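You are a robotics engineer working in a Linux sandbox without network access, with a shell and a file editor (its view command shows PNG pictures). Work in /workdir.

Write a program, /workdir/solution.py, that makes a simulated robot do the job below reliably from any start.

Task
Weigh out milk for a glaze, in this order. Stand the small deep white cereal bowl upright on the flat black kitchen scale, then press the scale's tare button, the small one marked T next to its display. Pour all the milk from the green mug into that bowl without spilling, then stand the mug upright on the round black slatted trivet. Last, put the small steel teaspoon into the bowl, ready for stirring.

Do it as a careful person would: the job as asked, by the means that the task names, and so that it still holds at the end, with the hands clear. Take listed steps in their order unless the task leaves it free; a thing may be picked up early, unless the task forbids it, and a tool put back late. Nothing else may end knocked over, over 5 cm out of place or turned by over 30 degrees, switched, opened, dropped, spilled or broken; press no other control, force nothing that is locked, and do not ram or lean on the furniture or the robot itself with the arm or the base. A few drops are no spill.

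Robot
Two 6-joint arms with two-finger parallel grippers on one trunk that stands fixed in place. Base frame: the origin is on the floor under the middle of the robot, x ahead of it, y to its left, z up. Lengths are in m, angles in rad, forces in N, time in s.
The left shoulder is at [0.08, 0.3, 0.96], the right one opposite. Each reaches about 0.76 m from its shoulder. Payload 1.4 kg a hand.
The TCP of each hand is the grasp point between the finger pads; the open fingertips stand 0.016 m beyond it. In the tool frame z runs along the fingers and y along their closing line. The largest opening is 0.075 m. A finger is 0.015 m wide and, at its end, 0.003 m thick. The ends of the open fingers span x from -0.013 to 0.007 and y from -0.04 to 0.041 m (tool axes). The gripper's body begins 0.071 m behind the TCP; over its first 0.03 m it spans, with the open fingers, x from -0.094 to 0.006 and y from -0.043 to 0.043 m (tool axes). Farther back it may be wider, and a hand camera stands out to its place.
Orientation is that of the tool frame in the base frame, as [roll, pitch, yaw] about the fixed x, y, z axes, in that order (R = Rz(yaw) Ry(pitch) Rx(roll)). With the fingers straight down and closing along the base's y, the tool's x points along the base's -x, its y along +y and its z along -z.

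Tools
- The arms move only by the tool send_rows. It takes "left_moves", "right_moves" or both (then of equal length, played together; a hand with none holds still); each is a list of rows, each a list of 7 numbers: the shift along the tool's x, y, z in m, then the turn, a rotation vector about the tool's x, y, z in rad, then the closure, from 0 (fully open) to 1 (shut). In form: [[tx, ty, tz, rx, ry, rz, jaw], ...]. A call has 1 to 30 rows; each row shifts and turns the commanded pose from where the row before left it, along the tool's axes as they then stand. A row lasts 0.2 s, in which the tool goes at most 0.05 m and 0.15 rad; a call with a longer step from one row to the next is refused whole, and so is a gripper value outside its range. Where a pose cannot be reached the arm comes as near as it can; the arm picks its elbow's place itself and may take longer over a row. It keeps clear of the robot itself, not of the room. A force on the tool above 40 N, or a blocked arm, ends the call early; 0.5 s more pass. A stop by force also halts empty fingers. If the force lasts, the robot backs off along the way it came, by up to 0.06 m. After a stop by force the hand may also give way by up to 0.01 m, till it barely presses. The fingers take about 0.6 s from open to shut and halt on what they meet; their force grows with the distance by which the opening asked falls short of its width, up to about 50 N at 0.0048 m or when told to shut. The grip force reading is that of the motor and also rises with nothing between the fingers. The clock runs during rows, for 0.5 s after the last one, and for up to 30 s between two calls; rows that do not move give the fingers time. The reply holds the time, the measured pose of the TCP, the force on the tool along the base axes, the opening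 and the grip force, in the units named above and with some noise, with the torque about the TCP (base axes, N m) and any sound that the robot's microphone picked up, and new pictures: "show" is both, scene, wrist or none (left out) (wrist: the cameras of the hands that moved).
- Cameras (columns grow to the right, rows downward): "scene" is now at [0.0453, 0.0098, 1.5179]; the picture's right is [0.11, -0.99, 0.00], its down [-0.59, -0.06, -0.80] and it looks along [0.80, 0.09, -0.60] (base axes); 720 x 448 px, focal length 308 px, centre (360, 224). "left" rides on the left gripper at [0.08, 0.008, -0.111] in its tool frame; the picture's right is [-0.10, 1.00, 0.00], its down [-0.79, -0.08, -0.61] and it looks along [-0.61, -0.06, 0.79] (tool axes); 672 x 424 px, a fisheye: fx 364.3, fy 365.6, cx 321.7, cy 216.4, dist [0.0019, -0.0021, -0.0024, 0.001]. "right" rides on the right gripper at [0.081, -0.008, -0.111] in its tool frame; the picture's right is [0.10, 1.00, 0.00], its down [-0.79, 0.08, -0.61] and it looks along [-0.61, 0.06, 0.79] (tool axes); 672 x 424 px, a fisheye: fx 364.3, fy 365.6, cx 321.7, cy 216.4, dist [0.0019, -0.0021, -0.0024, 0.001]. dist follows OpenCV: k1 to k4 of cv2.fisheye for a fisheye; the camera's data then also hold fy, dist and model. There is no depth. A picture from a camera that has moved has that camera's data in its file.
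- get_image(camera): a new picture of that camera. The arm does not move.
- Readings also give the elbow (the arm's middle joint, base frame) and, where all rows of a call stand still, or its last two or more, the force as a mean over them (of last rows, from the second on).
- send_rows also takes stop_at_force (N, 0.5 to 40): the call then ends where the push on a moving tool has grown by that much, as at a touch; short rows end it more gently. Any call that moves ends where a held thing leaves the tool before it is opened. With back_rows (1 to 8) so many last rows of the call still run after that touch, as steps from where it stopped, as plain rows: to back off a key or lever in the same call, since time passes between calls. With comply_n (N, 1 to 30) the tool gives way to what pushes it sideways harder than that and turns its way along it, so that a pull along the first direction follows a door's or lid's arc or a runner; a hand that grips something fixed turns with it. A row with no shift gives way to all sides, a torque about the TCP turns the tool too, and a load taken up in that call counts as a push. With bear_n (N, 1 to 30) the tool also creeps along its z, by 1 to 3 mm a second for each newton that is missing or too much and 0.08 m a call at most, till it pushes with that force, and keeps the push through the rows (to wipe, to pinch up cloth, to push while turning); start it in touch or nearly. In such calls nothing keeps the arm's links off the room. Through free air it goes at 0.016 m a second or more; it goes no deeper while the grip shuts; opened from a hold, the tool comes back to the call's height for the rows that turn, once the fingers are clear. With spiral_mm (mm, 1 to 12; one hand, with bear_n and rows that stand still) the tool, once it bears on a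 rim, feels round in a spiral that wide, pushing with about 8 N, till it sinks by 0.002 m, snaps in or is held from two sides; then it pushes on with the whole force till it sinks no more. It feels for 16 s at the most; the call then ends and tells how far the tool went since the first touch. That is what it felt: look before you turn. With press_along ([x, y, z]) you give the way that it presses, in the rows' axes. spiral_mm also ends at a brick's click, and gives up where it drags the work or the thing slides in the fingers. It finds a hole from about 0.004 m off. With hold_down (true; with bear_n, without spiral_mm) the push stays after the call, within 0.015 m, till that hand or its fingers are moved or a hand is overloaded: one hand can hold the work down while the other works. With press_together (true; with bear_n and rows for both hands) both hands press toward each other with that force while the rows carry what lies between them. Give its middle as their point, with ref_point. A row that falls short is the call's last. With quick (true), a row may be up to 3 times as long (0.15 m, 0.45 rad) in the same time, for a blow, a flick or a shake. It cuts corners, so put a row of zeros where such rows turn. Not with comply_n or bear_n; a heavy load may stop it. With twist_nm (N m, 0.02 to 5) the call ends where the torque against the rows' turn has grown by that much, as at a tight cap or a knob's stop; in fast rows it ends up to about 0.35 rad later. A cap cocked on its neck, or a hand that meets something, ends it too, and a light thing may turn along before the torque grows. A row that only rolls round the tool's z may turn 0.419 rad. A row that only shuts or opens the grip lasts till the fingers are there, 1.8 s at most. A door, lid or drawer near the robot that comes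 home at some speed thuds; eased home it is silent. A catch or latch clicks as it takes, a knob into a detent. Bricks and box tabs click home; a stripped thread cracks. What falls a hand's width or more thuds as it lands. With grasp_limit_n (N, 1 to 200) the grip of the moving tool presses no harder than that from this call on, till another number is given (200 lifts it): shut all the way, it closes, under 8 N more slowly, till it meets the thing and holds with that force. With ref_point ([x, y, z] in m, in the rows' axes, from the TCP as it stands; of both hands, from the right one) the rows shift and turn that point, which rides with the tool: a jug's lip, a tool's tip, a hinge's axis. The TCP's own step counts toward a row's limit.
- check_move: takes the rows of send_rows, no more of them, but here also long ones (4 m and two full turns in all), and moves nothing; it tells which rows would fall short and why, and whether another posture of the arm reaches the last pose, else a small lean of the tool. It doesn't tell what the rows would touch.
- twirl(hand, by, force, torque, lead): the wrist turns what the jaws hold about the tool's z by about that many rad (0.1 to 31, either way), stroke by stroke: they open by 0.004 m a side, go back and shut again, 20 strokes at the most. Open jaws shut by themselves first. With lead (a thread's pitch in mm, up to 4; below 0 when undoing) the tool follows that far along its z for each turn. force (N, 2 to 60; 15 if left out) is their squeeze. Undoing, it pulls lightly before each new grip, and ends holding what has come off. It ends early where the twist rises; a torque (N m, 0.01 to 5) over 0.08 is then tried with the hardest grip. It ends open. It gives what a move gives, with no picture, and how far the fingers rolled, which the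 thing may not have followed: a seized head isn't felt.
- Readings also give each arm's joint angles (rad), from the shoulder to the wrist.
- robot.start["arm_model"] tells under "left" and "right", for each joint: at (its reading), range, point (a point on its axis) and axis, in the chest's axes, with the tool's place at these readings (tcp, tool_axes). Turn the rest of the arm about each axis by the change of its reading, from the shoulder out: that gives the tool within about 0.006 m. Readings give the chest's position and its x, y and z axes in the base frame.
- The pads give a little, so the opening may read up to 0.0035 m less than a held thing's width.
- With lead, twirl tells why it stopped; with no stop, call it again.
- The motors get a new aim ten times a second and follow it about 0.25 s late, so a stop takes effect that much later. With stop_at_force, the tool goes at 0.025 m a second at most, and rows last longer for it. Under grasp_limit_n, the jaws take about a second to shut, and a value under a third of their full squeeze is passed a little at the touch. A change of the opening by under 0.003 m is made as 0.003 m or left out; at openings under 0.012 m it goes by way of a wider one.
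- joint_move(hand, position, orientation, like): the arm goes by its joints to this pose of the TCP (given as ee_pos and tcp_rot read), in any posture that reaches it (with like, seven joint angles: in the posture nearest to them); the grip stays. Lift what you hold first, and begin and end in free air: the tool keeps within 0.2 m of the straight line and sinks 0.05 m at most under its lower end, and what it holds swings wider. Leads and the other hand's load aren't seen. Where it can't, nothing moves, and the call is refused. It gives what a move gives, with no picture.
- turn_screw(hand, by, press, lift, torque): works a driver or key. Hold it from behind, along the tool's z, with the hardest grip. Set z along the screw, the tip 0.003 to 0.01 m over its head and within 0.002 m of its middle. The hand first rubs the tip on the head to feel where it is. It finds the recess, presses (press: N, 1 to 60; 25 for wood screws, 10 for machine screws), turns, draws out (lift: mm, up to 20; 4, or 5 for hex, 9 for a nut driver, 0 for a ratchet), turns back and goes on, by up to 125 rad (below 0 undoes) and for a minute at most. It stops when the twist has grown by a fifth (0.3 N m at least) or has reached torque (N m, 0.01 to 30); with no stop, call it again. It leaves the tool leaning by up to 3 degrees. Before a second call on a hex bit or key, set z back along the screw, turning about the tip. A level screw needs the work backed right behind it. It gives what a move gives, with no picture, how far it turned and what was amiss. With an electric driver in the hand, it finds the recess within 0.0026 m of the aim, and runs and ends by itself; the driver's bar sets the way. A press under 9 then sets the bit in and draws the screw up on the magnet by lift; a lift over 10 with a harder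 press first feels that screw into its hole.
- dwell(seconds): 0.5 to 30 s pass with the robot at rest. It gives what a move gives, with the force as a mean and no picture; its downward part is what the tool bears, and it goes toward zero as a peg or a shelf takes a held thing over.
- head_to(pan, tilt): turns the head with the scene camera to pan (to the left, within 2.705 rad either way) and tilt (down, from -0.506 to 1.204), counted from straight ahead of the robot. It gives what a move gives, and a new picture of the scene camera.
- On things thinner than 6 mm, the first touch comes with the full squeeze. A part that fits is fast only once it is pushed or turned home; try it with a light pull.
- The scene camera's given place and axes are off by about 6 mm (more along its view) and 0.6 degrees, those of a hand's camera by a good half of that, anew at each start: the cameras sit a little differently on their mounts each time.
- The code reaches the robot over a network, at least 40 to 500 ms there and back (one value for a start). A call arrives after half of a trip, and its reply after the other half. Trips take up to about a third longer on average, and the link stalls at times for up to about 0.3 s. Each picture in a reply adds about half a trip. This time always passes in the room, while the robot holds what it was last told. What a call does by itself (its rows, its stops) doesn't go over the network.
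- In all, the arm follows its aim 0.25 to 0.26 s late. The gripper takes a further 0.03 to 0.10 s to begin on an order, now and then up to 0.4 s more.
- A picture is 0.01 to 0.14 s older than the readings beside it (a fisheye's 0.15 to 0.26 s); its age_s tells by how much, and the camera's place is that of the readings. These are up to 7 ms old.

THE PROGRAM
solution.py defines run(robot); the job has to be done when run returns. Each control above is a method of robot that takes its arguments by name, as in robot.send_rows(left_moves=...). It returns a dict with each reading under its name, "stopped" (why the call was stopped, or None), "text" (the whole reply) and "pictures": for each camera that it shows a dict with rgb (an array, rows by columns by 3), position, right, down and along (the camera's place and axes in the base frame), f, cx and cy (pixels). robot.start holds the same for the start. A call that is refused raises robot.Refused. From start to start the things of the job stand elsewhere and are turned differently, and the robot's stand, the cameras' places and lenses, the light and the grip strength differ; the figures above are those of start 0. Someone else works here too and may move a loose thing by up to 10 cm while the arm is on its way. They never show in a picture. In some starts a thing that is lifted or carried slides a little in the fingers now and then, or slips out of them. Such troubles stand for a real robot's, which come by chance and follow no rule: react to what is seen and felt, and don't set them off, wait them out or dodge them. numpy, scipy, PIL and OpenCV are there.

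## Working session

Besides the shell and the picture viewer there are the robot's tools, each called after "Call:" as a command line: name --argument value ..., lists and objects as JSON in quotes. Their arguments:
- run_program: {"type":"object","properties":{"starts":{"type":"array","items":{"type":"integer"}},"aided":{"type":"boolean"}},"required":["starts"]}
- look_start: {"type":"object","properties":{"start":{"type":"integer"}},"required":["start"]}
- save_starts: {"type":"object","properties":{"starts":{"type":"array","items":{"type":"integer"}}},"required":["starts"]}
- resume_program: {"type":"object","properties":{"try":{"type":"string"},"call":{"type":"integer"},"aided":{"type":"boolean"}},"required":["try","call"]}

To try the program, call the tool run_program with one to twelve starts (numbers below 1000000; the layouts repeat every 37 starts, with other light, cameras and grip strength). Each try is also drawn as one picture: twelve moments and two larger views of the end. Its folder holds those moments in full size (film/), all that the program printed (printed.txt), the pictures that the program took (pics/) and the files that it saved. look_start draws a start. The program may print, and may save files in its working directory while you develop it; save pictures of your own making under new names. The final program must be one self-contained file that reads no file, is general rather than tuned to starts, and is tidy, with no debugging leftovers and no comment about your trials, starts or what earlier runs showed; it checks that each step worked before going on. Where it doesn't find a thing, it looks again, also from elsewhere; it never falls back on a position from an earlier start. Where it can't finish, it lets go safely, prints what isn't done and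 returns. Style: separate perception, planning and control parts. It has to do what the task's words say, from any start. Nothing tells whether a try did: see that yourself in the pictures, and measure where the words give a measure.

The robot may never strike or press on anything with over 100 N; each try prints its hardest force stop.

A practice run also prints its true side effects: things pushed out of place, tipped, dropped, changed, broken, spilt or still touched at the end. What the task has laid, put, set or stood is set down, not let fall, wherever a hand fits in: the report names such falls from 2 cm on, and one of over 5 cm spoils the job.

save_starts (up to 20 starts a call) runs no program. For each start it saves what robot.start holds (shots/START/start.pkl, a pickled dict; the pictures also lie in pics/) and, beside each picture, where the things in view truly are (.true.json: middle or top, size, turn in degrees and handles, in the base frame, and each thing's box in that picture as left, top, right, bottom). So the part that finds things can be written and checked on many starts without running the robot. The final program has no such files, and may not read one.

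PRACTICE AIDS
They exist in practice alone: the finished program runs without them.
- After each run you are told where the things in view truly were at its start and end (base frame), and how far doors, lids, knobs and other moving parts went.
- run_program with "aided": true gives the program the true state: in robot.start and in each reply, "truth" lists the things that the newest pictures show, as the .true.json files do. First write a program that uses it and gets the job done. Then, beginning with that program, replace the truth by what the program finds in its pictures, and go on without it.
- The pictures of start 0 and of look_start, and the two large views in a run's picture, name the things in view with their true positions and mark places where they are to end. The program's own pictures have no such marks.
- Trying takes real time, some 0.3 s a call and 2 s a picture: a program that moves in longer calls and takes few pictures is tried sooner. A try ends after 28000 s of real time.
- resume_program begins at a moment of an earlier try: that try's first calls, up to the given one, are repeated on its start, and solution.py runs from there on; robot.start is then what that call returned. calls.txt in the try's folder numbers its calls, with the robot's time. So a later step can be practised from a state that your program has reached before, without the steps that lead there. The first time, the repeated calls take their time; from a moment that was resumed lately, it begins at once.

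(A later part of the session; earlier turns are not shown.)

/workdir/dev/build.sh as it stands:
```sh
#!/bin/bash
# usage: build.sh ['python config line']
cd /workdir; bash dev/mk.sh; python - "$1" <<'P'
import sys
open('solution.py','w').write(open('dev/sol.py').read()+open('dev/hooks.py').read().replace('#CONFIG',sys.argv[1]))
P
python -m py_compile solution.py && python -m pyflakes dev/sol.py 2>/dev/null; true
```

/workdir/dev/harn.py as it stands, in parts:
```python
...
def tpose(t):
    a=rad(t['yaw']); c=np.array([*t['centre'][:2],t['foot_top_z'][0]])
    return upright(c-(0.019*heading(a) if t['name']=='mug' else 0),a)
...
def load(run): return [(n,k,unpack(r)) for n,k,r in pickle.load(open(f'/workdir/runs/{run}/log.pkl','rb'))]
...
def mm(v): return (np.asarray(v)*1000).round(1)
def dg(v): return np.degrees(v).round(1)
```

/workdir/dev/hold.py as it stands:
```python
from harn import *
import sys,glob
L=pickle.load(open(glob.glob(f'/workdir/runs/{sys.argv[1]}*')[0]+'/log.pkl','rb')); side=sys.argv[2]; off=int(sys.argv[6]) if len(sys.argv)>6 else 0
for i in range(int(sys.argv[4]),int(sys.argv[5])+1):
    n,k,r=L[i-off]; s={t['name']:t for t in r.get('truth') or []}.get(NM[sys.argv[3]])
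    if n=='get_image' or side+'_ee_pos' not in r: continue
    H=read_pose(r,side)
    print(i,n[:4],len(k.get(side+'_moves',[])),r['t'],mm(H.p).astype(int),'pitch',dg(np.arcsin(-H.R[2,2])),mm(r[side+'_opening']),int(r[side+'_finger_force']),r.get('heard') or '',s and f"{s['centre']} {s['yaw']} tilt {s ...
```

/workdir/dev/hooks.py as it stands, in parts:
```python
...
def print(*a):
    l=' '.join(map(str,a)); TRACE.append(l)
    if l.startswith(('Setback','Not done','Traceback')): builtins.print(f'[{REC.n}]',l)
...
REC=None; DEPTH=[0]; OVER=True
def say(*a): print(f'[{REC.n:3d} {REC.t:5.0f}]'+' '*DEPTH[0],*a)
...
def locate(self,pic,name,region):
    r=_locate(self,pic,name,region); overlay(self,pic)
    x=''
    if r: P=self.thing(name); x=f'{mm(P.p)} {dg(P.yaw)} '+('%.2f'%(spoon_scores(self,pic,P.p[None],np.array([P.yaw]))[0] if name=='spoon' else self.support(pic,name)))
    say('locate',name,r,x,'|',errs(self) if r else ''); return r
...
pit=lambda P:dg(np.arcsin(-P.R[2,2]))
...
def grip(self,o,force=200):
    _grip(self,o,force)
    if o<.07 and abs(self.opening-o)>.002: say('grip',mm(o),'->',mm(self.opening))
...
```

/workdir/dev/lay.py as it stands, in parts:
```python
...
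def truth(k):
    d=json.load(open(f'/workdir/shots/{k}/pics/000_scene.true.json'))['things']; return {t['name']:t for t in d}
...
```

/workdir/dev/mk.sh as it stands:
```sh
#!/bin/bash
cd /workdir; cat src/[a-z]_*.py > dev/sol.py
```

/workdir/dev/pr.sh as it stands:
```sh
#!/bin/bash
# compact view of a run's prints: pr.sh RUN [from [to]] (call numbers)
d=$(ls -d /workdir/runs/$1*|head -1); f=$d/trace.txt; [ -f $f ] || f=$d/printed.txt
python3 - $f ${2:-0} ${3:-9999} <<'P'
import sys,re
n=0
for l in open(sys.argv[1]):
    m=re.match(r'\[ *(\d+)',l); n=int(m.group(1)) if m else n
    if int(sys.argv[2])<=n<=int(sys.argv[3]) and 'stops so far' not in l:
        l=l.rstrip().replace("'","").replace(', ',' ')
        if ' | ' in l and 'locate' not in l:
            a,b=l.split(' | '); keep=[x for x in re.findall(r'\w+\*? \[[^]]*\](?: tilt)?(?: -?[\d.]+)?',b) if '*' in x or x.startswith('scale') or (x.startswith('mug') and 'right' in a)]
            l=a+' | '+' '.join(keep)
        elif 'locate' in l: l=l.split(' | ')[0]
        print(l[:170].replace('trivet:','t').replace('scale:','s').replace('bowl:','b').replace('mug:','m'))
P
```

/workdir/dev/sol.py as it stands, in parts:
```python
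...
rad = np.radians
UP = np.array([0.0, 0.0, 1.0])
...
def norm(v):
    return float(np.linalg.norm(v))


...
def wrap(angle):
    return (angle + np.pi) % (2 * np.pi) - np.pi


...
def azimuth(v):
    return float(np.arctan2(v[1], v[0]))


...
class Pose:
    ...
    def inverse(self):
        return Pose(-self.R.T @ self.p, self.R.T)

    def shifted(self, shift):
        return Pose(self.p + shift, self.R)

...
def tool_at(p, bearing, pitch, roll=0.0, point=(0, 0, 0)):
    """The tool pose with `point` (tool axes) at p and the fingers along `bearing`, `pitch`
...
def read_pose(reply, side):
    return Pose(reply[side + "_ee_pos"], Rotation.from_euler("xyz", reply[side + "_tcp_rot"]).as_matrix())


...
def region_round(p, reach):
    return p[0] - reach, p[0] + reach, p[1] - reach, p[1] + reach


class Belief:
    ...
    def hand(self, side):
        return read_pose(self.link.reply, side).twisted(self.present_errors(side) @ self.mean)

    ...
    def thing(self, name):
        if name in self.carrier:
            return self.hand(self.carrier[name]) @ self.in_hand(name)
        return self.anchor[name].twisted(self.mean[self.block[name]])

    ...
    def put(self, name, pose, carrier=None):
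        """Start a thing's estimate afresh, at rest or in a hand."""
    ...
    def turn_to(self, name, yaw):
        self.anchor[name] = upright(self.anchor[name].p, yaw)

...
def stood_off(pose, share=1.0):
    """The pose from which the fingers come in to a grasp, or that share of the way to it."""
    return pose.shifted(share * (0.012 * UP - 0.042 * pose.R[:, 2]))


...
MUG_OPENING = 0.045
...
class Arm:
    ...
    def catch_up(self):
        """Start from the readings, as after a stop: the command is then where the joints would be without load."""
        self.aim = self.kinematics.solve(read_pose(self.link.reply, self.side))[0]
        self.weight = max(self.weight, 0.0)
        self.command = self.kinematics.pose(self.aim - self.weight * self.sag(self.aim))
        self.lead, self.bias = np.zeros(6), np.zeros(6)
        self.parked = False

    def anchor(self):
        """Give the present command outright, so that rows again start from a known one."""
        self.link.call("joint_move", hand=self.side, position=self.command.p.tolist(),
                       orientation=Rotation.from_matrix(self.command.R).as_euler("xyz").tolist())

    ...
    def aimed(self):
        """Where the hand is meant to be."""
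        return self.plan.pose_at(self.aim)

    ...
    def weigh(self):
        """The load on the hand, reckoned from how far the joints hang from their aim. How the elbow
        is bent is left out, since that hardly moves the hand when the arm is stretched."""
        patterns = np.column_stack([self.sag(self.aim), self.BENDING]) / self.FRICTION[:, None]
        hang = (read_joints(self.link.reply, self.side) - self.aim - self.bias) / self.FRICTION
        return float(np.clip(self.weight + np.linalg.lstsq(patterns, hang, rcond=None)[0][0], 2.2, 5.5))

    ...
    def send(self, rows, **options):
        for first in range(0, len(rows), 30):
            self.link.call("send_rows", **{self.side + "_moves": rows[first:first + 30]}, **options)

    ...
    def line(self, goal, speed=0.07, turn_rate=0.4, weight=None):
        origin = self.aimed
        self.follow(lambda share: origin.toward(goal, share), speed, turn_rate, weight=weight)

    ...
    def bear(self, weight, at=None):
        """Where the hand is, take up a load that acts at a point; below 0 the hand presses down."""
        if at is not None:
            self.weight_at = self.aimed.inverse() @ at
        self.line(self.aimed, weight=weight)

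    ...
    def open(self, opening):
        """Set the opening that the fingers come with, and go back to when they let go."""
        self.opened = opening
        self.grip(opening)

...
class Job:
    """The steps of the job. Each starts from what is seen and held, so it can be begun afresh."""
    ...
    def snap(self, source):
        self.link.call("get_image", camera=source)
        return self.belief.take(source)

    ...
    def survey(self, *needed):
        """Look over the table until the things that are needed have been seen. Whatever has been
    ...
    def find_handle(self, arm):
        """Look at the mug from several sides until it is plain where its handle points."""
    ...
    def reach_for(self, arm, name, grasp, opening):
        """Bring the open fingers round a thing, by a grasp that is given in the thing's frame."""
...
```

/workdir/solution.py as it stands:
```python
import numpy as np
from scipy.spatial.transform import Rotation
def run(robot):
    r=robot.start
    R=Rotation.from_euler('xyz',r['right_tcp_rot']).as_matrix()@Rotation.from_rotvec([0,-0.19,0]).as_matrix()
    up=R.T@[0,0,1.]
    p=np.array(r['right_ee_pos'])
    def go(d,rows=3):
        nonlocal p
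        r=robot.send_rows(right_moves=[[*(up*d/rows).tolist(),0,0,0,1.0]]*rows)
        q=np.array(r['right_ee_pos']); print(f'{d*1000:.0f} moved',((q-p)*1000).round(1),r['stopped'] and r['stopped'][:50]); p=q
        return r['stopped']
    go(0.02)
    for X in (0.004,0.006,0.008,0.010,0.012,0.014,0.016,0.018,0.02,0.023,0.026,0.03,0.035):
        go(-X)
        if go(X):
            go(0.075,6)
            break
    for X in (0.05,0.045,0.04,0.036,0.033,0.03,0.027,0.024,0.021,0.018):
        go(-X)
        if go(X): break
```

View /tmp/m.png

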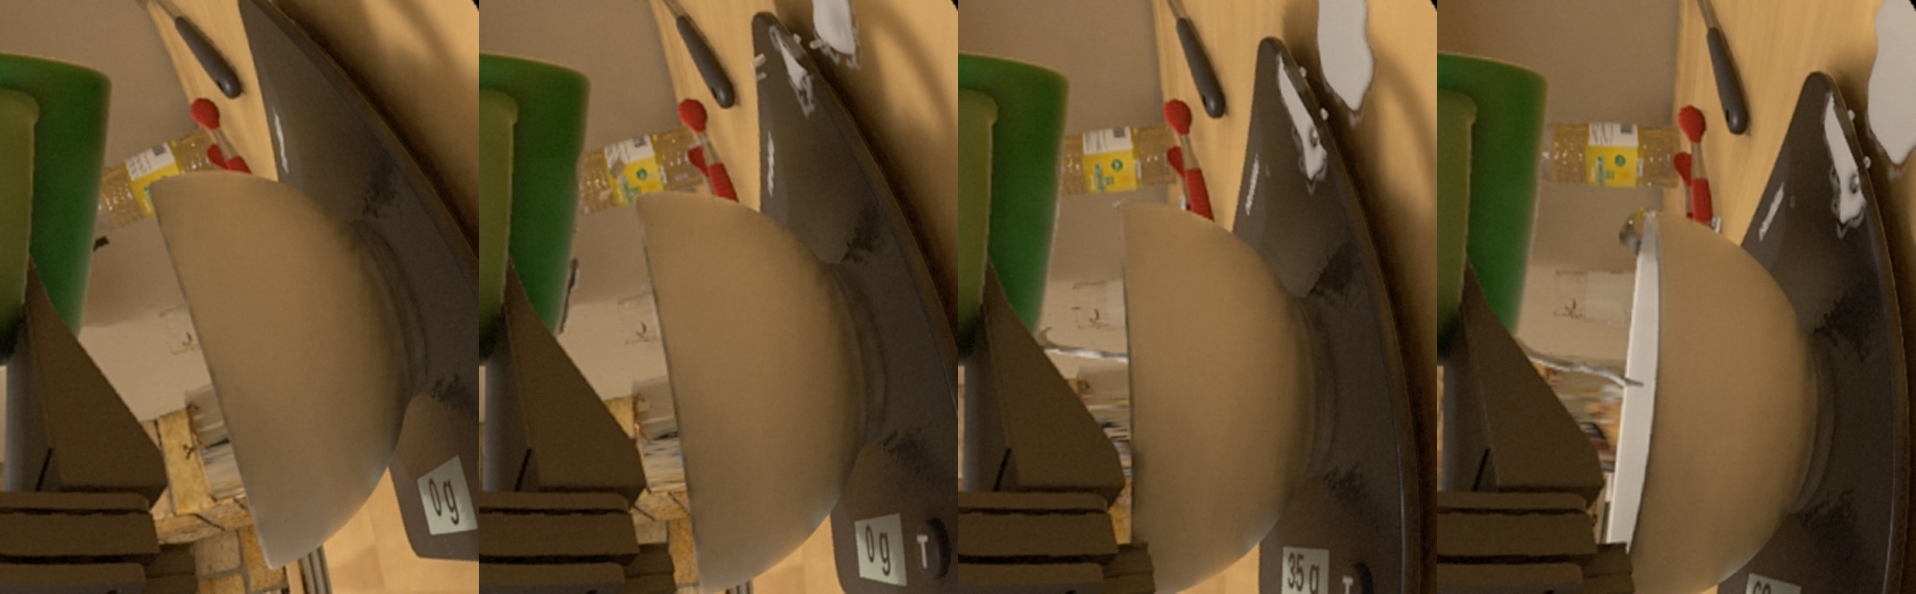

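View /tmp/m2.png

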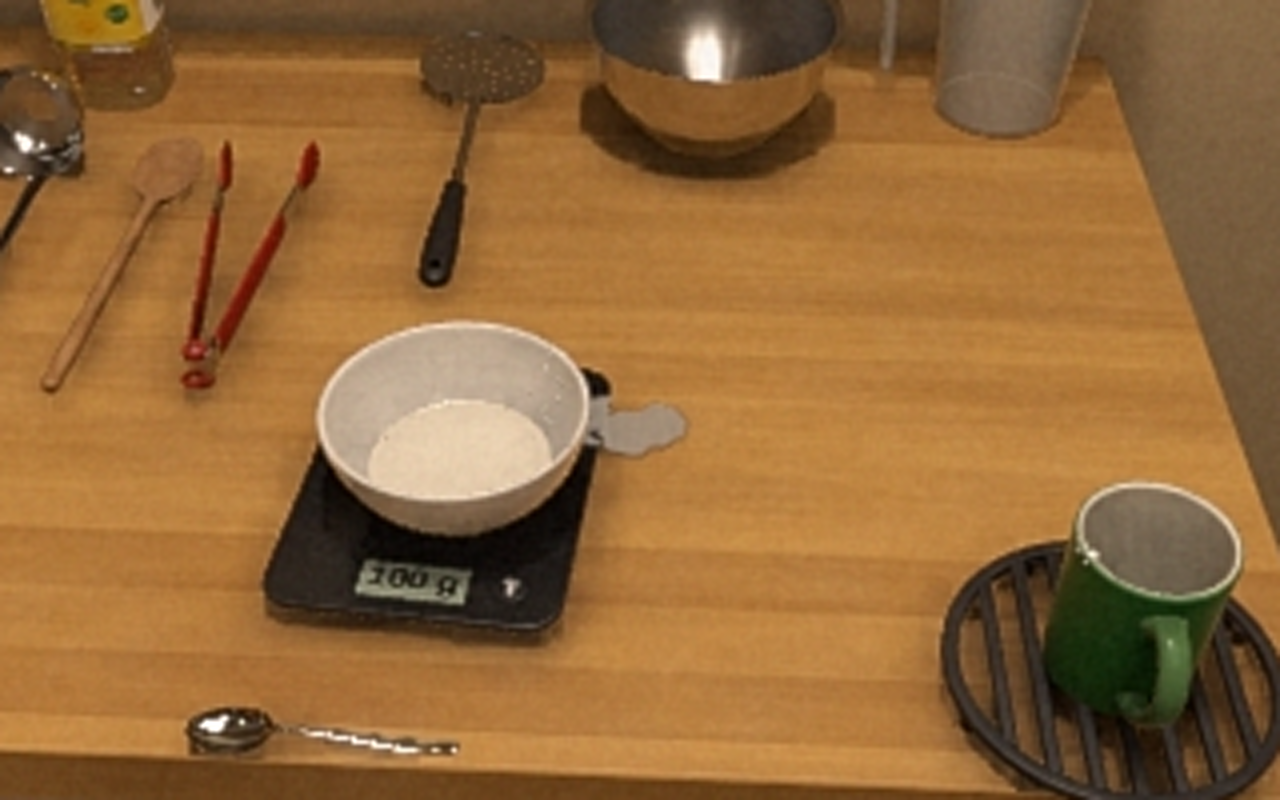

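```bash
cd /workdir; dev/pr.sh 028_start31 88 170 | cut -c1-150; cd dev; python hold.py 028_start31 right mug 100 160
```

```text
[ 88   149]    right {t 1.0 m 0.88} hand [-0.9 1.2 -0.8] 0.2 | scale [-1.9 4.4] 0.9 mug [1.1 4.4] 20.3
[ 88   149]   handle_yaw -115.1 max 19.9 at -116.0 (0.0s)
[ 88   149]   handle_yaw -115.1 max 19.9 at -116.0 (0.0s)
[ 88   149]  reach_for right mug [64.0 0.0 65.9] 0.045
[ 92   157]   right {m 0.96} hand [-0.7 0.8 0.6] 0.1 | scale [-1.9 4.6] 0.9 mug [1.3 4.5] 1.9
[ 96   161]   right {m 0.84} hand [0.5 -2.3 -0.9] 0.2 | scale [-2.2 3.8] 0.9 mug [1.0 3.8] 1.9
[ 97   163]   lag right [2.0 -0.0 12.4] [-0.1 -0.1 -1.9 0.8 -0.2 -0.2] lead [0.3 0.2 -1.1 0.1 0.3 -0.0]
[ 99   166]   -> pitch 30.0 off [-1.1 0.1 -0.3] 0.2
[104   170]  locate mug True [740.0 -121.7 880.0] -115.1 1.00
[104   170]  lift right mug 3.5
[105   171]   grip 0.0 -> 13.9
[108   177]   lag right [-0.3 1.8 15.3] [0.2 0.2 -3.3 2.1 0.1 0.3] lead [0.2 -1.1 -0.4 0.6 0.3 0.2]
[109   178]   lag right [-1.2 2.0 11.0] [0.2 -1.0 0.1 0.0 -0.2 0.4] lead [0.1 -1.2 -0.1 0.5 0.3 0.2]
[109   178]   -> opening 13.6 weight 4.1
[110   178] right {m 1.0} hand [-0.0 -0.0 -0.0] 0.0 | scale [-2.2 3.7] 0.9 mug* [3.7 3.3 0.4] tilt 12.5
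[111   178] scene {m 0.77 s 0.73 t 0.88 b 0.94} | scale [-2.1 3.9] 0.9 mug* [3.1 3.1 0.3] tilt 13.9
[113   181] right {m 0.95} hand [-0.0 0.0 -0.0] 0.0 | scale [-2.1 3.9] 0.9 mug* [2.1 6.4 2.6] tilt 4.0
[114   181] scene {m 0.86 s 0.73 t 0.83 b 0.94} | scale [-2.3 3.4] 0.8 mug* [-0.1 3.4 1.0] tilt 5.4
Setback: the mug has slid too far in the fingers.
[114   181] recover
[114   181]  survey
[115   182]   scene {m 0.87 s 0.7 t 0.83 b 0.94} | scale [-2.3 3.4] 0.9 mug* [-0.3 3.2 0.8] tilt 6.1
[115   182] ===== pour_milk
[115   182] set_down right mug f
[116   182]  right {m 0.97} hand [-0.0 -0.0 -0.0] 0.0 | scale [-2.3 3.4] 0.9 mug* [0.2 3.7 0.7] tilt 4.9
[116   182]  plan_set_down pitch 15.6 lean 5.0 slide 26.2 (0.0s)
[118   186]  right {m 0.97} hand [-0.0 -0.0 -0.0] 0.0 | scale [-2.3 3.4] 0.9 mug* [1.8 2.2 -0.9] tilt 3.4
[118   186]  plan_set_down pitch 16.5 lean 5.0 slide 25.2 (0.0s)
[122   194]  withdraw right
[126   202] survey bowl mug
[127   203]  scene {s 0.74 t 0.88 b 0.94 m 0.86} | scale [-2.3 3.3] 0.9
[127   203] pouring_pitches [30.0 27.0 24.0 35.0 21.0] (0.5s)
[127   203] take_mug [0.524 0.471 0.419 0.611 0.367]
[127   203]  find_handle right
[127   203]   view right mug 45 30 -75
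[129   209]    right {s 0.95 t 0.98 b 0.98 m 0.85} hand [0.5 0.4 -0.2] 0.3 | scale [-2.2 3.4] 0.8 mug [0.1 5.4] 0.5
[129   209]   view right mug 45 -30 75
[132   217]    right {t 1.0 m 0.86} hand [-0.5 1.3 -0.2] 0.1 | scale [-2.3 3.2] 0.8 mug [-0.0 5.1] 0.5
[132   217]   handle_yaw 152.8 max 19.0 at 152.0 (0.0s)
[132   217]   handle_yaw 152.8 max 19.0 at 152.0 (0.0s)
[132   217]  reach_for right mug [64.0 0.0 73.1] 0.045
[135   221]   right {m 0.95} hand [-1.5 1.4 0.5] 0.0 | scale [-2.3 3.3] 0.8 mug [-0.0 5.1] -1.2
[138   224]   right {m 0.77} hand [-0.5 0.6 0.6] 0.3 | scale [-2.8 2.1] 0.7 mug [-1.2 3.6] -1.2
[141   228]   -> pitch 21.0 off [0.1 0.1 0.6] 0.2
[146   233]  locate mug True [739.9 -121.5 880.1] 152.8 0.95
[146   233]  lift right mug 3.5
[147   234]   grip 0.0 -> 13.9
[149   238]   lag right [-1.5 -1.3 -12.3] [-0.0 1.0 -0.3 1.1 -0.2 -0.5] lead [-0.1 -1.0 -0.8 0.9 -0.2 -0.4]
[151   241]   -> opening 13.9 weight 4.6
[152   241] right {m 0.96} hand [-0.0 0.0 0.0] 0.0 | scale [-2.8 2.0] 0.7 mug* [1.2 1.8 2.1] tilt 2.1
[153   241] scene {s 0.74 b 0.95} | scale [-2.8 2.1] 0.7 mug* [1.2 1.8 2.1] tilt 2.1
      #154> stopped in row 8 (right hand): the held thing left the tool; the commanded pose is now the measured one
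Setback: send_rows was stopped: stopped in row 8 (right hand): the held thing left the tool; the commanded pose is now the measured one.
[154   244] recover
[155   245]  withdraw left
[160   253]  lag right [-18.0 -7.2 -53.0] [0.1 0.3 3.9 5.4 -0.2 -0.0] lead [-0.0 -0.1 0.1 -0.1 -0.0 -0.0]
[161   254]  withdraw right
[162   256]   lag right [-13.3 -6.4 -60.9] [-0.1 2.4 1.2 7.7 -0.5 0.1] lead [0.2 -0.8 0.6 -0.5 0.3 0.3]
[163   260]   lag right [-6.8 -4.5 29.8] [4.1 8.3 -15.1 14.6 8.8 0.0] lead [-0.2 -0.8 0.6 0.5 -0.3 -0.3]
[165   263]  survey
[166   264]   scene {s 0.73 t 0.31 b 0.95 m 0.0} | scale [-2.8 2.1] 0.7
[166   264]   locate trivet False  |
[166   264]   locate trivet False  |
[166   264]   locate mug False  |
[166   264]   locate mug False  |
[166   264] ===== pour_milk
[166   264] survey bowl mug
[167   265]  scene {s 0.75 t 0.31 b 0.94 m 0.11} | scale [-2.8 2.1] 0.7
[167   265]  locate trivet False  |
[167   265]  locate trivet False  |
[167   265]  locate mug False  |
[167   265]  locate mug False  |
[168   267]  scene {s 0.76 t 0.08 b 0.88 m 0.07} | scale [-2.0 1.7] 0.5
[168   267]  locate trivet False  |
[168   267]  locate trivet False  |
[168   267]  locate mug False  |
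[168   267]  locate mug False  |
[169   269]  scene {s 0.8 t 0.38 b 0.91 m 0.15} | scale [-2.0 1.8] 0.4
[169   269]  locate trivet False  |
[169   269]  locate trivet False  |
[169   269]  locate mug False  |
[169   269]  locate mug False  |
100 send 2 166.8 [ 702 -179  953] pitch 30.1 32.8 0  [0.717, -0.144, 0.927] -116.0 tilt 0 foot 0.88 in hand [ 4 12 44]
101 send 2 167.9 [ 702 -178  953] pitch 30.1 26.8 0  [0.718, -0.145, 0.927] -114.0 tilt 0 foot 0.88 in hand [ 4 11 44]
102 send 2 168.9 [ 701 -178  953] pitch 30.0 20.9 0  [0.722, -0.142, 0.927] -118.0 tilt 0 foot 0.88 in hand [ 2  9 48]
103 send 2 170.1 [ 702 -177  951] pitch 29.9 15.2 2  [0.727, -0.142, 0.927] -127.0 tilt 0 foot 0.88 in hand [ 0  4 49]
105 send 2 171.4 [ 701 -176  951] pitch 29.8 13.9 51  [0.728, -0.141, 0.928] -130.0 tilt 0 foot 0.88 in hand [-1  3 49]
106 send 8 173.6 [ 703 -177  953] pitch 29.8 13.9 51  [0.729, -0.142, 0.928] -130.0 tilt 1 foot 0.88 in hand [ 0  4 50]
107 send 7 175.7 [ 690 -179  982] pitch 30.8 13.9 51  [0.711, -0.152, 0.948] -132.0 tilt 16 foot 0.886 in hand [12  3 46]
108 send 3 176.9 [ 693 -178  992] pitch 29.7 13.6 50  [0.714, -0.152, 0.958] -132.0 tilt 16 foot 0.896 in hand [12  2 45]
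109 send 2 178.0 [ 692 -178  987] pitch 29.7 13.6 50  [0.713, -0.152, 0.954] -132.0 tilt 17 foot 0.891 in hand [12  2 45]
112 send 9 180.8 [684 -71 986] pitch 15.6 13.9 50  [0.704, -0.042, 0.957] -127.0 tilt 9 foot 0.901 in hand [18  1 41]
115 head 0 182.2 [683 -70 986] pitch 15.6 13.6 50  [0.704, -0.042, 0.956] -127.0 tilt 9 foot 0.901 in hand [19  1 42]
117 send 16 186.4 [ 689 -111  987] pitch 15.0 13.6 50  [0.725, -0.122, 0.96] 165.0 tilt 8 foot 0.905 in hand [16  0 43]
119 send 4 188.0 [ 691 -100  974] pitch 16.0 13.9 51  [0.725, -0.12, 0.946] 153.0 tilt 9 foot 0.89 in hand [16 -1 44]
120 send 5 189.6 [ 692 -100  963] pitch 16.1 13.6 50  [0.725, -0.119, 0.935] 152.0 tilt 9 foot 0.878 in hand [17 -1 44]
121 send 10 192.3 [ 692 -101  959] pitch 15.5 13.6 51  [0.726, -0.118, 0.934] 152.0 tilt 8 foot 0.878 in hand [14  0 43]
122 send 2 193.6 [ 691 -100  959] pitch 15.8 44.7 0  [0.721, -0.115, 0.927] 154.0 tilt 0 foot 0.88 in hand [21  0 40]
123 send 9 196.1 [655 -82 976] pitch 16.9 44.7 0  [0.721, -0.115, 0.927] 154.0 tilt 0 foot 0.88 in hand [26  2 83]
124 send 18 200.3 [ 303 -403 1057] pitch 63.3 44.7 0  [0.721, -0.115, 0.927] 154.0 tilt 0 foot 0.88 in hand [-236  391  254]
125 join 0 201.1 [ 303 -403 1057] pitch 63.3 44.7 0  [0.721, -0.115, 0.927] 154.0 tilt 0 foot 0.88 in hand [-236  391  254]
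126 send 2 202.2 [ 303 -403 1057] pitch 63.0 74.8 0  [0.721, -0.115, 0.927] 154.0 tilt 0 foot 0.88 in hand [-233  392  257]
127 head 0 203.3 [ 303 -403 1057] pitch 63.0 74.8 0  [0.721, -0.115, 0.927] 154.0 tilt 0 foot 0.88 in hand [-233  392  257]
128 send 22 208.9 [ 670 -184 1019] pitch 44.5 74.8 0  [0.721, -0.115, 0.927] 154.0 tilt 0 foot 0.88 in hand [-12   9 125]
130 send 30 215.8 [630 -96 995] pitch 38.2 74.8 0  [0.721, -0.115, 0.927] 154.0 tilt 0 foot 0.88 in hand [  3   5 114]
131 send 2 216.7 [633 -96 999] pitch 37.4 74.8 0  [0.721, -0.115, 0.927] 154.0 tilt 0 foot 0.88 in hand [  6  -1 115]
133 send 2 218.1 [632 -95 998] pitch 37.4 44.7 0  [0.721, -0.115, 0.927] 154.0 tilt 0 foot 0.88 in hand [  5   0 115]
134 send 13 221.3 [652 -75 983] pitch 20.8 44.7 0  [0.721, -0.115, 0.927] 154.0 tilt 0 foot 0.88 in hand [24 -2 93]
136 send 6 223.2 [678 -89 962] pitch 20.8 44.7 0  [0.721, -0.115, 0.927] 154.0 tilt 0 foot 0.88 in hand [16 -1 59]
137 send 3 224.4 [679 -91 959] pitch 21.2 44.7 0  [0.721, -0.115, 0.927] 154.0 tilt 0 foot 0.88 in hand [12 -1 56]
139 send 5 226.1 [686 -97 951] pitch 21.3 44.7 0  [0.721, -0.115, 0.927] 154.0 tilt 0 foot 0.88 in hand [ 8  0 45]
140 send 3 227.3 [686 -97 951] pitch 21.3 44.7 0  [0.721, -0.115, 0.927] 154.0 tilt 0 foot 0.88 in hand [ 8  1 44]
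141 send 3 228.4 [686 -97 953] pitch 21.3 44.7 0  [0.721, -0.115, 0.927] 154.0 tilt 0 foot 0.88 in hand [10  0 46]
142 send 2 229.4 [686 -97 953] pitch 21.3 32.8 0  [0.721, -0.115, 0.927] 154.0 tilt 0 foot 0.88 in hand [10  1 46]
143 send 2 230.6 [686 -97 953] pitch 21.3 26.6 0  [0.721, -0.115, 0.927] 154.0 tilt 0 foot 0.88 in hand [10  1 46]
144 send 2 231.7 [686 -97 954] pitch 21.3 20.7 0  [0.721, -0.115, 0.927] 154.0 tilt 0 foot 0.88 in hand [10  1 46]
145 send 2 232.9 [685 -97 953] pitch 21.3 15.0 1  [0.722, -0.115, 0.928] 153.0 tilt 1 foot 0.88 in hand [ 9  1 46]
147 send 2 234.2 [684 -98 952] pitch 21.4 13.9 55  [0.721, -0.115, 0.928] 153.0 tilt 0 foot 0.88 in hand [ 8  1 46]
148 send 8 236.4 [685 -99 954] pitch 21.3 13.9 54  [0.721, -0.116, 0.928] 153.0 tilt 0 foot 0.88 in hand [ 9  1 46]
149 send 7 238.4 [ 679 -101  971] pitch 22.3 13.9 54  [0.715, -0.119, 0.943] 154.0 tilt 2 foot 0.893 in hand [11  1 47]
150 send 3 239.6 [ 680 -101  977] pitch 21.8 13.9 54  [0.715, -0.119, 0.95] 154.0 tilt 1 foot 0.901 in hand [11  1 46]
151 send 2 240.6 [ 680 -101  982] pitch 21.3 13.9 55  [0.716, -0.118, 0.955] 154.0 tilt 1 foot 0.907 in hand [11  2 46]
154 send 15 243.7 [ 690  -72 1055] pitch 12.0 0.0 42  [0.647, -0.126, 0.912] 126.0 tilt 89 foot 0.853 in hand [148 -53 -16]
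155 send 0 244.6 [ 690  -72 1055] pitch 12.0 0.0 42  [0.645, -0.123, 0.911] 126.0 tilt 89 foot 0.849 in hand [150 -50 -17]
156 send 0 247.2 [ 690  -72 1055] pitch 12.0 0.0 42  [0.645, -0.123, 0.911] 126.0 tilt 89 foot 0.849 in hand [150 -50 -17]
157 send 0 248.4 [ 690  -72 1055] pitch 12.0 0.0 42  [0.645, -0.123, 0.911] 126.0 tilt 89 foot 0.849 in hand [150 -50 -17]
158 join 0 249.2 [ 690  -72 1055] pitch 12.0 0.0 42  [0.645, -0.123, 0.911] 126.0 tilt 89 foot 0.849 in hand [150 -50 -17]
159 send 0 250.1 [ 690  -72 1055] pitch 12.0 0.0 42  [0.645, -0.123, 0.911] 126.0 tilt 89 foot 0.849 in hand [150 -50 -17]
160 send 11 252.9 [ 673  -79 1000] pitch 21.0 0.0 42  [0.645, -0.123, 0.911] 126.0 tilt 89 foot 0.849 in hand [ 96 -37   3]
```

```bash
cd /workdir/dev; cat lay.py | head -20; cat p_wall.py; python - <<'P'
from harn import *
import json,glob
for s in range(37):
    T={t['name']:t for f in glob.glob(f'/workdir/shots/{s}/pics/*scene*.true.json') for t in (lambda j: j if isinstance(j,list) else j.get('things',j))(json.load(open(f)))}
    m=tpose(T['mug']); b=np.array([.06,-.3,0]); v=m.p-b
    print(s,mm(m.p[:2]).astype(int),'dist %.2f'%norm(v[:2]),'rel',int(dg(wrap(m.yaw-azimuth(v)-np.pi))),end=' | ' if s%2==0 else '\n')
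P
```

```text
from harn import *
import json
class Fake:
    Refused=ValueError
    def __init__(s,st): s.start=st
def truth(k):
    d=json.load(open(f'/workdir/shots/{k}/pics/000_scene.true.json'))['things']; return {t['name']:t for t in d}
def start(k): return pickle.load(open(f'/workdir/shots/{k}/start.pkl','rb'))
def world(k):
    T=truth(k); B=Belief(Link(Fake(start(k))))
    for n in NM:
        if NM[n] in T: B.put(n,tpose(T[NM[n]]))
    return B,T
def wall_pinch(bearing,side,pitch,depth,ahead=0.0):
    chord=depth/np.tan(pitch)+0.015*np.sin(pitch); r=(MUG_R+np.sqrt((MUG_R-.004)**2-(chord/2)**2))/2
    return tool_at((MUG_H-depth)*UP+side*r*heading(bearing+np.pi/2)+(depth/np.tan(pitch)-chord/2+ahead)*heading(bearing),bearing,pitch,point=(0.003,0,0.017))
def probe(self):
    arm=self.right; B=self.belief
    def tr(tag,pic=True):
        if pic: self.link.call('get_image',camera='scene')
        t=REC.truth['mug']; say('   ',tag,'open',mm(arm.opening),'force',self.link.reply['right_finger_force'],'mug',t['centre'],t['yaw'],'tilt',t['tilt'],t['foot_top_z'],'hand-aim',mm(arm.pose.p-arm.aimed.p))
    self.survey('bowl','mug'); self.find_handle(arm)
    for k,(pitch,depth,force,ahead) in enumerate(CASES):
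      try:
        say('CASE',pitch,depth,force,ahead)
        m=B.thing('mug'); b=arm.kinematics.bearing(m.p)
        g=wall_pinch(b+rad(10)-m.yaw,1,rad(pitch),depth/1000,ahead/1000)
        goal=lambda h:(B.thing('mug')@g).shifted(h*UP)
        arm.grip(0.036)
        arm.travel(goal(0.03).shifted(-0.02*heading(b))); arm.settle(goal(0.03).shifted(-0.02*heading(b)),0.004,1)
        B.locate(self.snap('right'),'mug',region_round(m.p,0.05)); B.turn_to('mug',m.yaw)
        arm.line(goal(0.02),speed=0.03); arm.settle(goal(0.02)); self.look(arm,'mug')
        arm.line(goal(0.0),speed=0.015); arm.settle(goal(0.0),0.0015)
        say('    off',mm(arm.pose.p-goal(0).p)); tr('before')
        mug,hand=B.thing('mug'),arm.aimed
        for o in (0.026,0.018): arm.grip(o)
        arm.grip(0.0,force=force); tr('shut'); self.snap('right')
        arm.bear(2.5,at=mug.p+0.04*UP); tr('borne')
        sg=1 if k%2==0 else -1
        to=upright(mug.p-sg*0.025*heading(b),mug.yaw-sg*rad(20)) if sg>0 else upright(mug.p+0.015*heading(b),mug.yaw-rad(10))
        arm.follow(lambda share: mug.toward(to, share) @ mug.inverse() @ hand, 0.035, 0.28); tr('moved'); say('    wanted',mm(to.p+0.019*heading(to.yaw)),dg(to.yaw))
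        arm.bear(0.0); arm.grip(0.036); tr('open'); B.put('mug',to)
        arm.line(arm.aimed.shifted(0.03*UP),speed=0.03)
      except Setback as e:
        say('SETBACK',e); arm.weight=0; arm.grip(0.036); arm.line(arm.aimed.shifted(0.03*UP),speed=0.03)
Job.pour_milk=probe
UNTIL='pour_milk'; Job.TRIES=1; Job.give_up=Job.recover=lambda s:None
0 [659 -63] dist 0.64 rel 148 | 1 [598 -88] dist 0.58 rel 173
2 [ 799 -151] dist 0.75 rel 140 | 3 [ 743 -164] dist 0.70 rel 55
4 [ 747 -138] dist 0.71 rel 77 | 5 [764 -41] dist 0.75 rel -22
6 [675  -5] dist 0.68 rel 80 | 7 [658 -18] dist 0.66 rel -3
8 [726 -70] dist 0.70 rel 166 | 9 [734 -55] dist 0.72 rel -21
10 [ 750 -141] dist 0.71 rel 14 | 11 [716   4] dist 0.72 rel -117
12 [ 648 -149] dist 0.61 rel 179 | 13 [ 532 -105] dist 0.51 rel 169
14 [ 713 -115] dist 0.68 rel 176 | 15 [693 -77] dist 0.67 rel 164
16 [721 -91] dist 0.69 rel 164 | 17 [601  31] dist 0.63 rel 149
18 [734 -88] dist 0.71 rel -168 | 19 [798 -91] dist 0.77 rel -103
20 [716  14] dist 0.73 rel -23 | 21 [701 -15] dist 0.70 rel 161
22 [ 646 -119] dist 0.61 rel 173 | 23 [654 -34] dist 0.65 rel 169
24 [ 622 -144] dist 0.58 rel -21 | 25 [584 -67] dist 0.57 rel -104
26 [ 777 -123] dist 0.74 rel 82 | 27 [724 -61] dist 0.71 rel -24
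28 [549 -87] dist 0.53 rel -38 | 29 [734 -58] dist 0.72 rel -15
30 [751 -11] dist 0.75 rel 34 | 31 [ 703 -132] dist 0.67 rel 70
32 [595 -34] dist 0.60 rel 49 | 33 [634 -47] dist 0.63 rel 158
34 [791 -96] dist 0.76 rel 176 | 35 [671 -44] dist 0.66 rel -22
36 [ 805 -234] dist 0.75 rel -175 | 
```

```bash
cd /workdir; cat > dev/p_strength.py <<'P'
def probe(self):
    arm=self.right; B=self.belief
    def T():
        return REC.truth['mug']
    def tr(tag):
        t=T(); H=read_pose(self.link.reply,'right'); say('   ',tag,'open',mm(arm.opening),'force',self.link.reply['right_finger_force'],'tilt',t['tilt'],'foot',t['foot_top_z'][0],'yaw',t['yaw'],'in hand',mm(H.inverse()@np.array(t['centre'])),'pitch',pit(H))
    self.survey('bowl','mug'); self.find_handle(arm)
    for k,(pitch,x,z) in enumerate(CASES):
      try:
        say('CASE',pitch,x,z)
        m=B.thing('mug'); g=tool_at(np.array([x,0,z])/1000,np.pi,rad(pitch))
        B.locate(self.snap('right'),'mug',region_round(m.p,0.05)); B.turn_to('mug',rad(T()['yaw']))
        self.reach_for(arm,'mug',g,MUG_OPENING); tr('before')
        for o in (0.03,0.02): arm.grip(o)
        pose=B.thing('mug'); arm.grip(0.0); tr('shut'); hand=arm.aimed
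        self.snap('right')
        arm.weight_at=arm.aimed.inverse()@(pose.p+0.04*UP)
        arm.line(arm.aimed.shifted(0.012*UP),speed=0.03,weight=3.8); arm.bear(arm.weigh()); tr('lifted'); t0=T()['tilt']
        for f in (40,32,25,20,16,13,10,8,6):
            arm.send([[0.0]*6+[1.0]]*4,grasp_limit_n=f); tr(f'limit {f}')
            if T()['tilt']>t0+7: break
        self.snap('right')
        arm.line(hand.shifted(-0.002*UP),speed=0.02); arm.bear(0.0); arm.grip(MUG_OPENING); tr('open')
        B.put('mug',tpose(T()))
        arm.line(stood_off(arm.aimed),speed=0.03)
      except Setback as e:
        say('SETBACK',e); arm.weight=0; arm.catch_up(); arm.grip(MUG_OPENING); arm.line(stood_off(arm.aimed),speed=0.03); arm.anchor()
Job.pour_milk=probe
Job.stand_bowl=Job.press_tare=lambda s:None
UNTIL='pour_milk'; Job.TRIES=1; Job.recover=lambda s:None
P
dev/build.sh "$(cat dev/p_strength.py)
CASES=[(30,64,66),(21,64,73),(21,58,73),(21,58,67),(30,58,68),(30,58,61),(24,58,60),(40,59,69)]"
```

```text
(no output)
```

Call:
run_program --starts '[7]' --aided true

```text
start 7: the program ran to its end; ended at 333 s after 260 calls; force stops 0; side effects: none; picture: runs/030_start7/film.png
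truly, at the start (base frame, m): cereal bowl middle [0.685, 0.355, 0.914], turned 6.0 degrees; kitchen scale middle [0.68, 0.135, 0.889], turned -90.0 degrees; kitchen scale tare button middle [0.594, 0.08, 0.899], slid to -0.0 (shut 0.0, open 0.002); mug middle [0.641, -0.026, 0.927], turned -158.0 degrees; trivet middle [0.714, -0.228, 0.889], turned -180.0 degrees; teaspoon middle [0.523, 0.307, 0.887], turned -115.0 degrees
truly, at the end (base frame, m): cereal bowl middle [0.685, 0.355, 0.914], turned 6.0 degrees; kitchen scale middle [0.68, 0.135, 0.889], turned -90.0 degrees; kitchen scale tare button middle [0.594, 0.08, 0.899], slid to -0.0 (shut 0.0, open 0.002); mug middle [0.637, -0.029, 0.927], turned -161.0 degrees; trivet middle [0.714, -0.228, 0.889], turned -180.0 degrees; teaspoon middle [0.523, 0.307, 0.887], turned -115.0 degrees; cutlery drawer middle [0.731, 0.099, 0.725], slid to 0.0 (shut 0.0, open 0.4)
truly, parts that move: kitchen scale tare button slides from 0 (shut) to 2 (open) mm: -0 at the start, -0 to -0 on the way, -0 at the end; cutlery drawer slides from 0 (shut) to 400 (open) mm: 0 at the start, 0 to 0 on the way, 0 at the end
[260   333] cpu 4
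```

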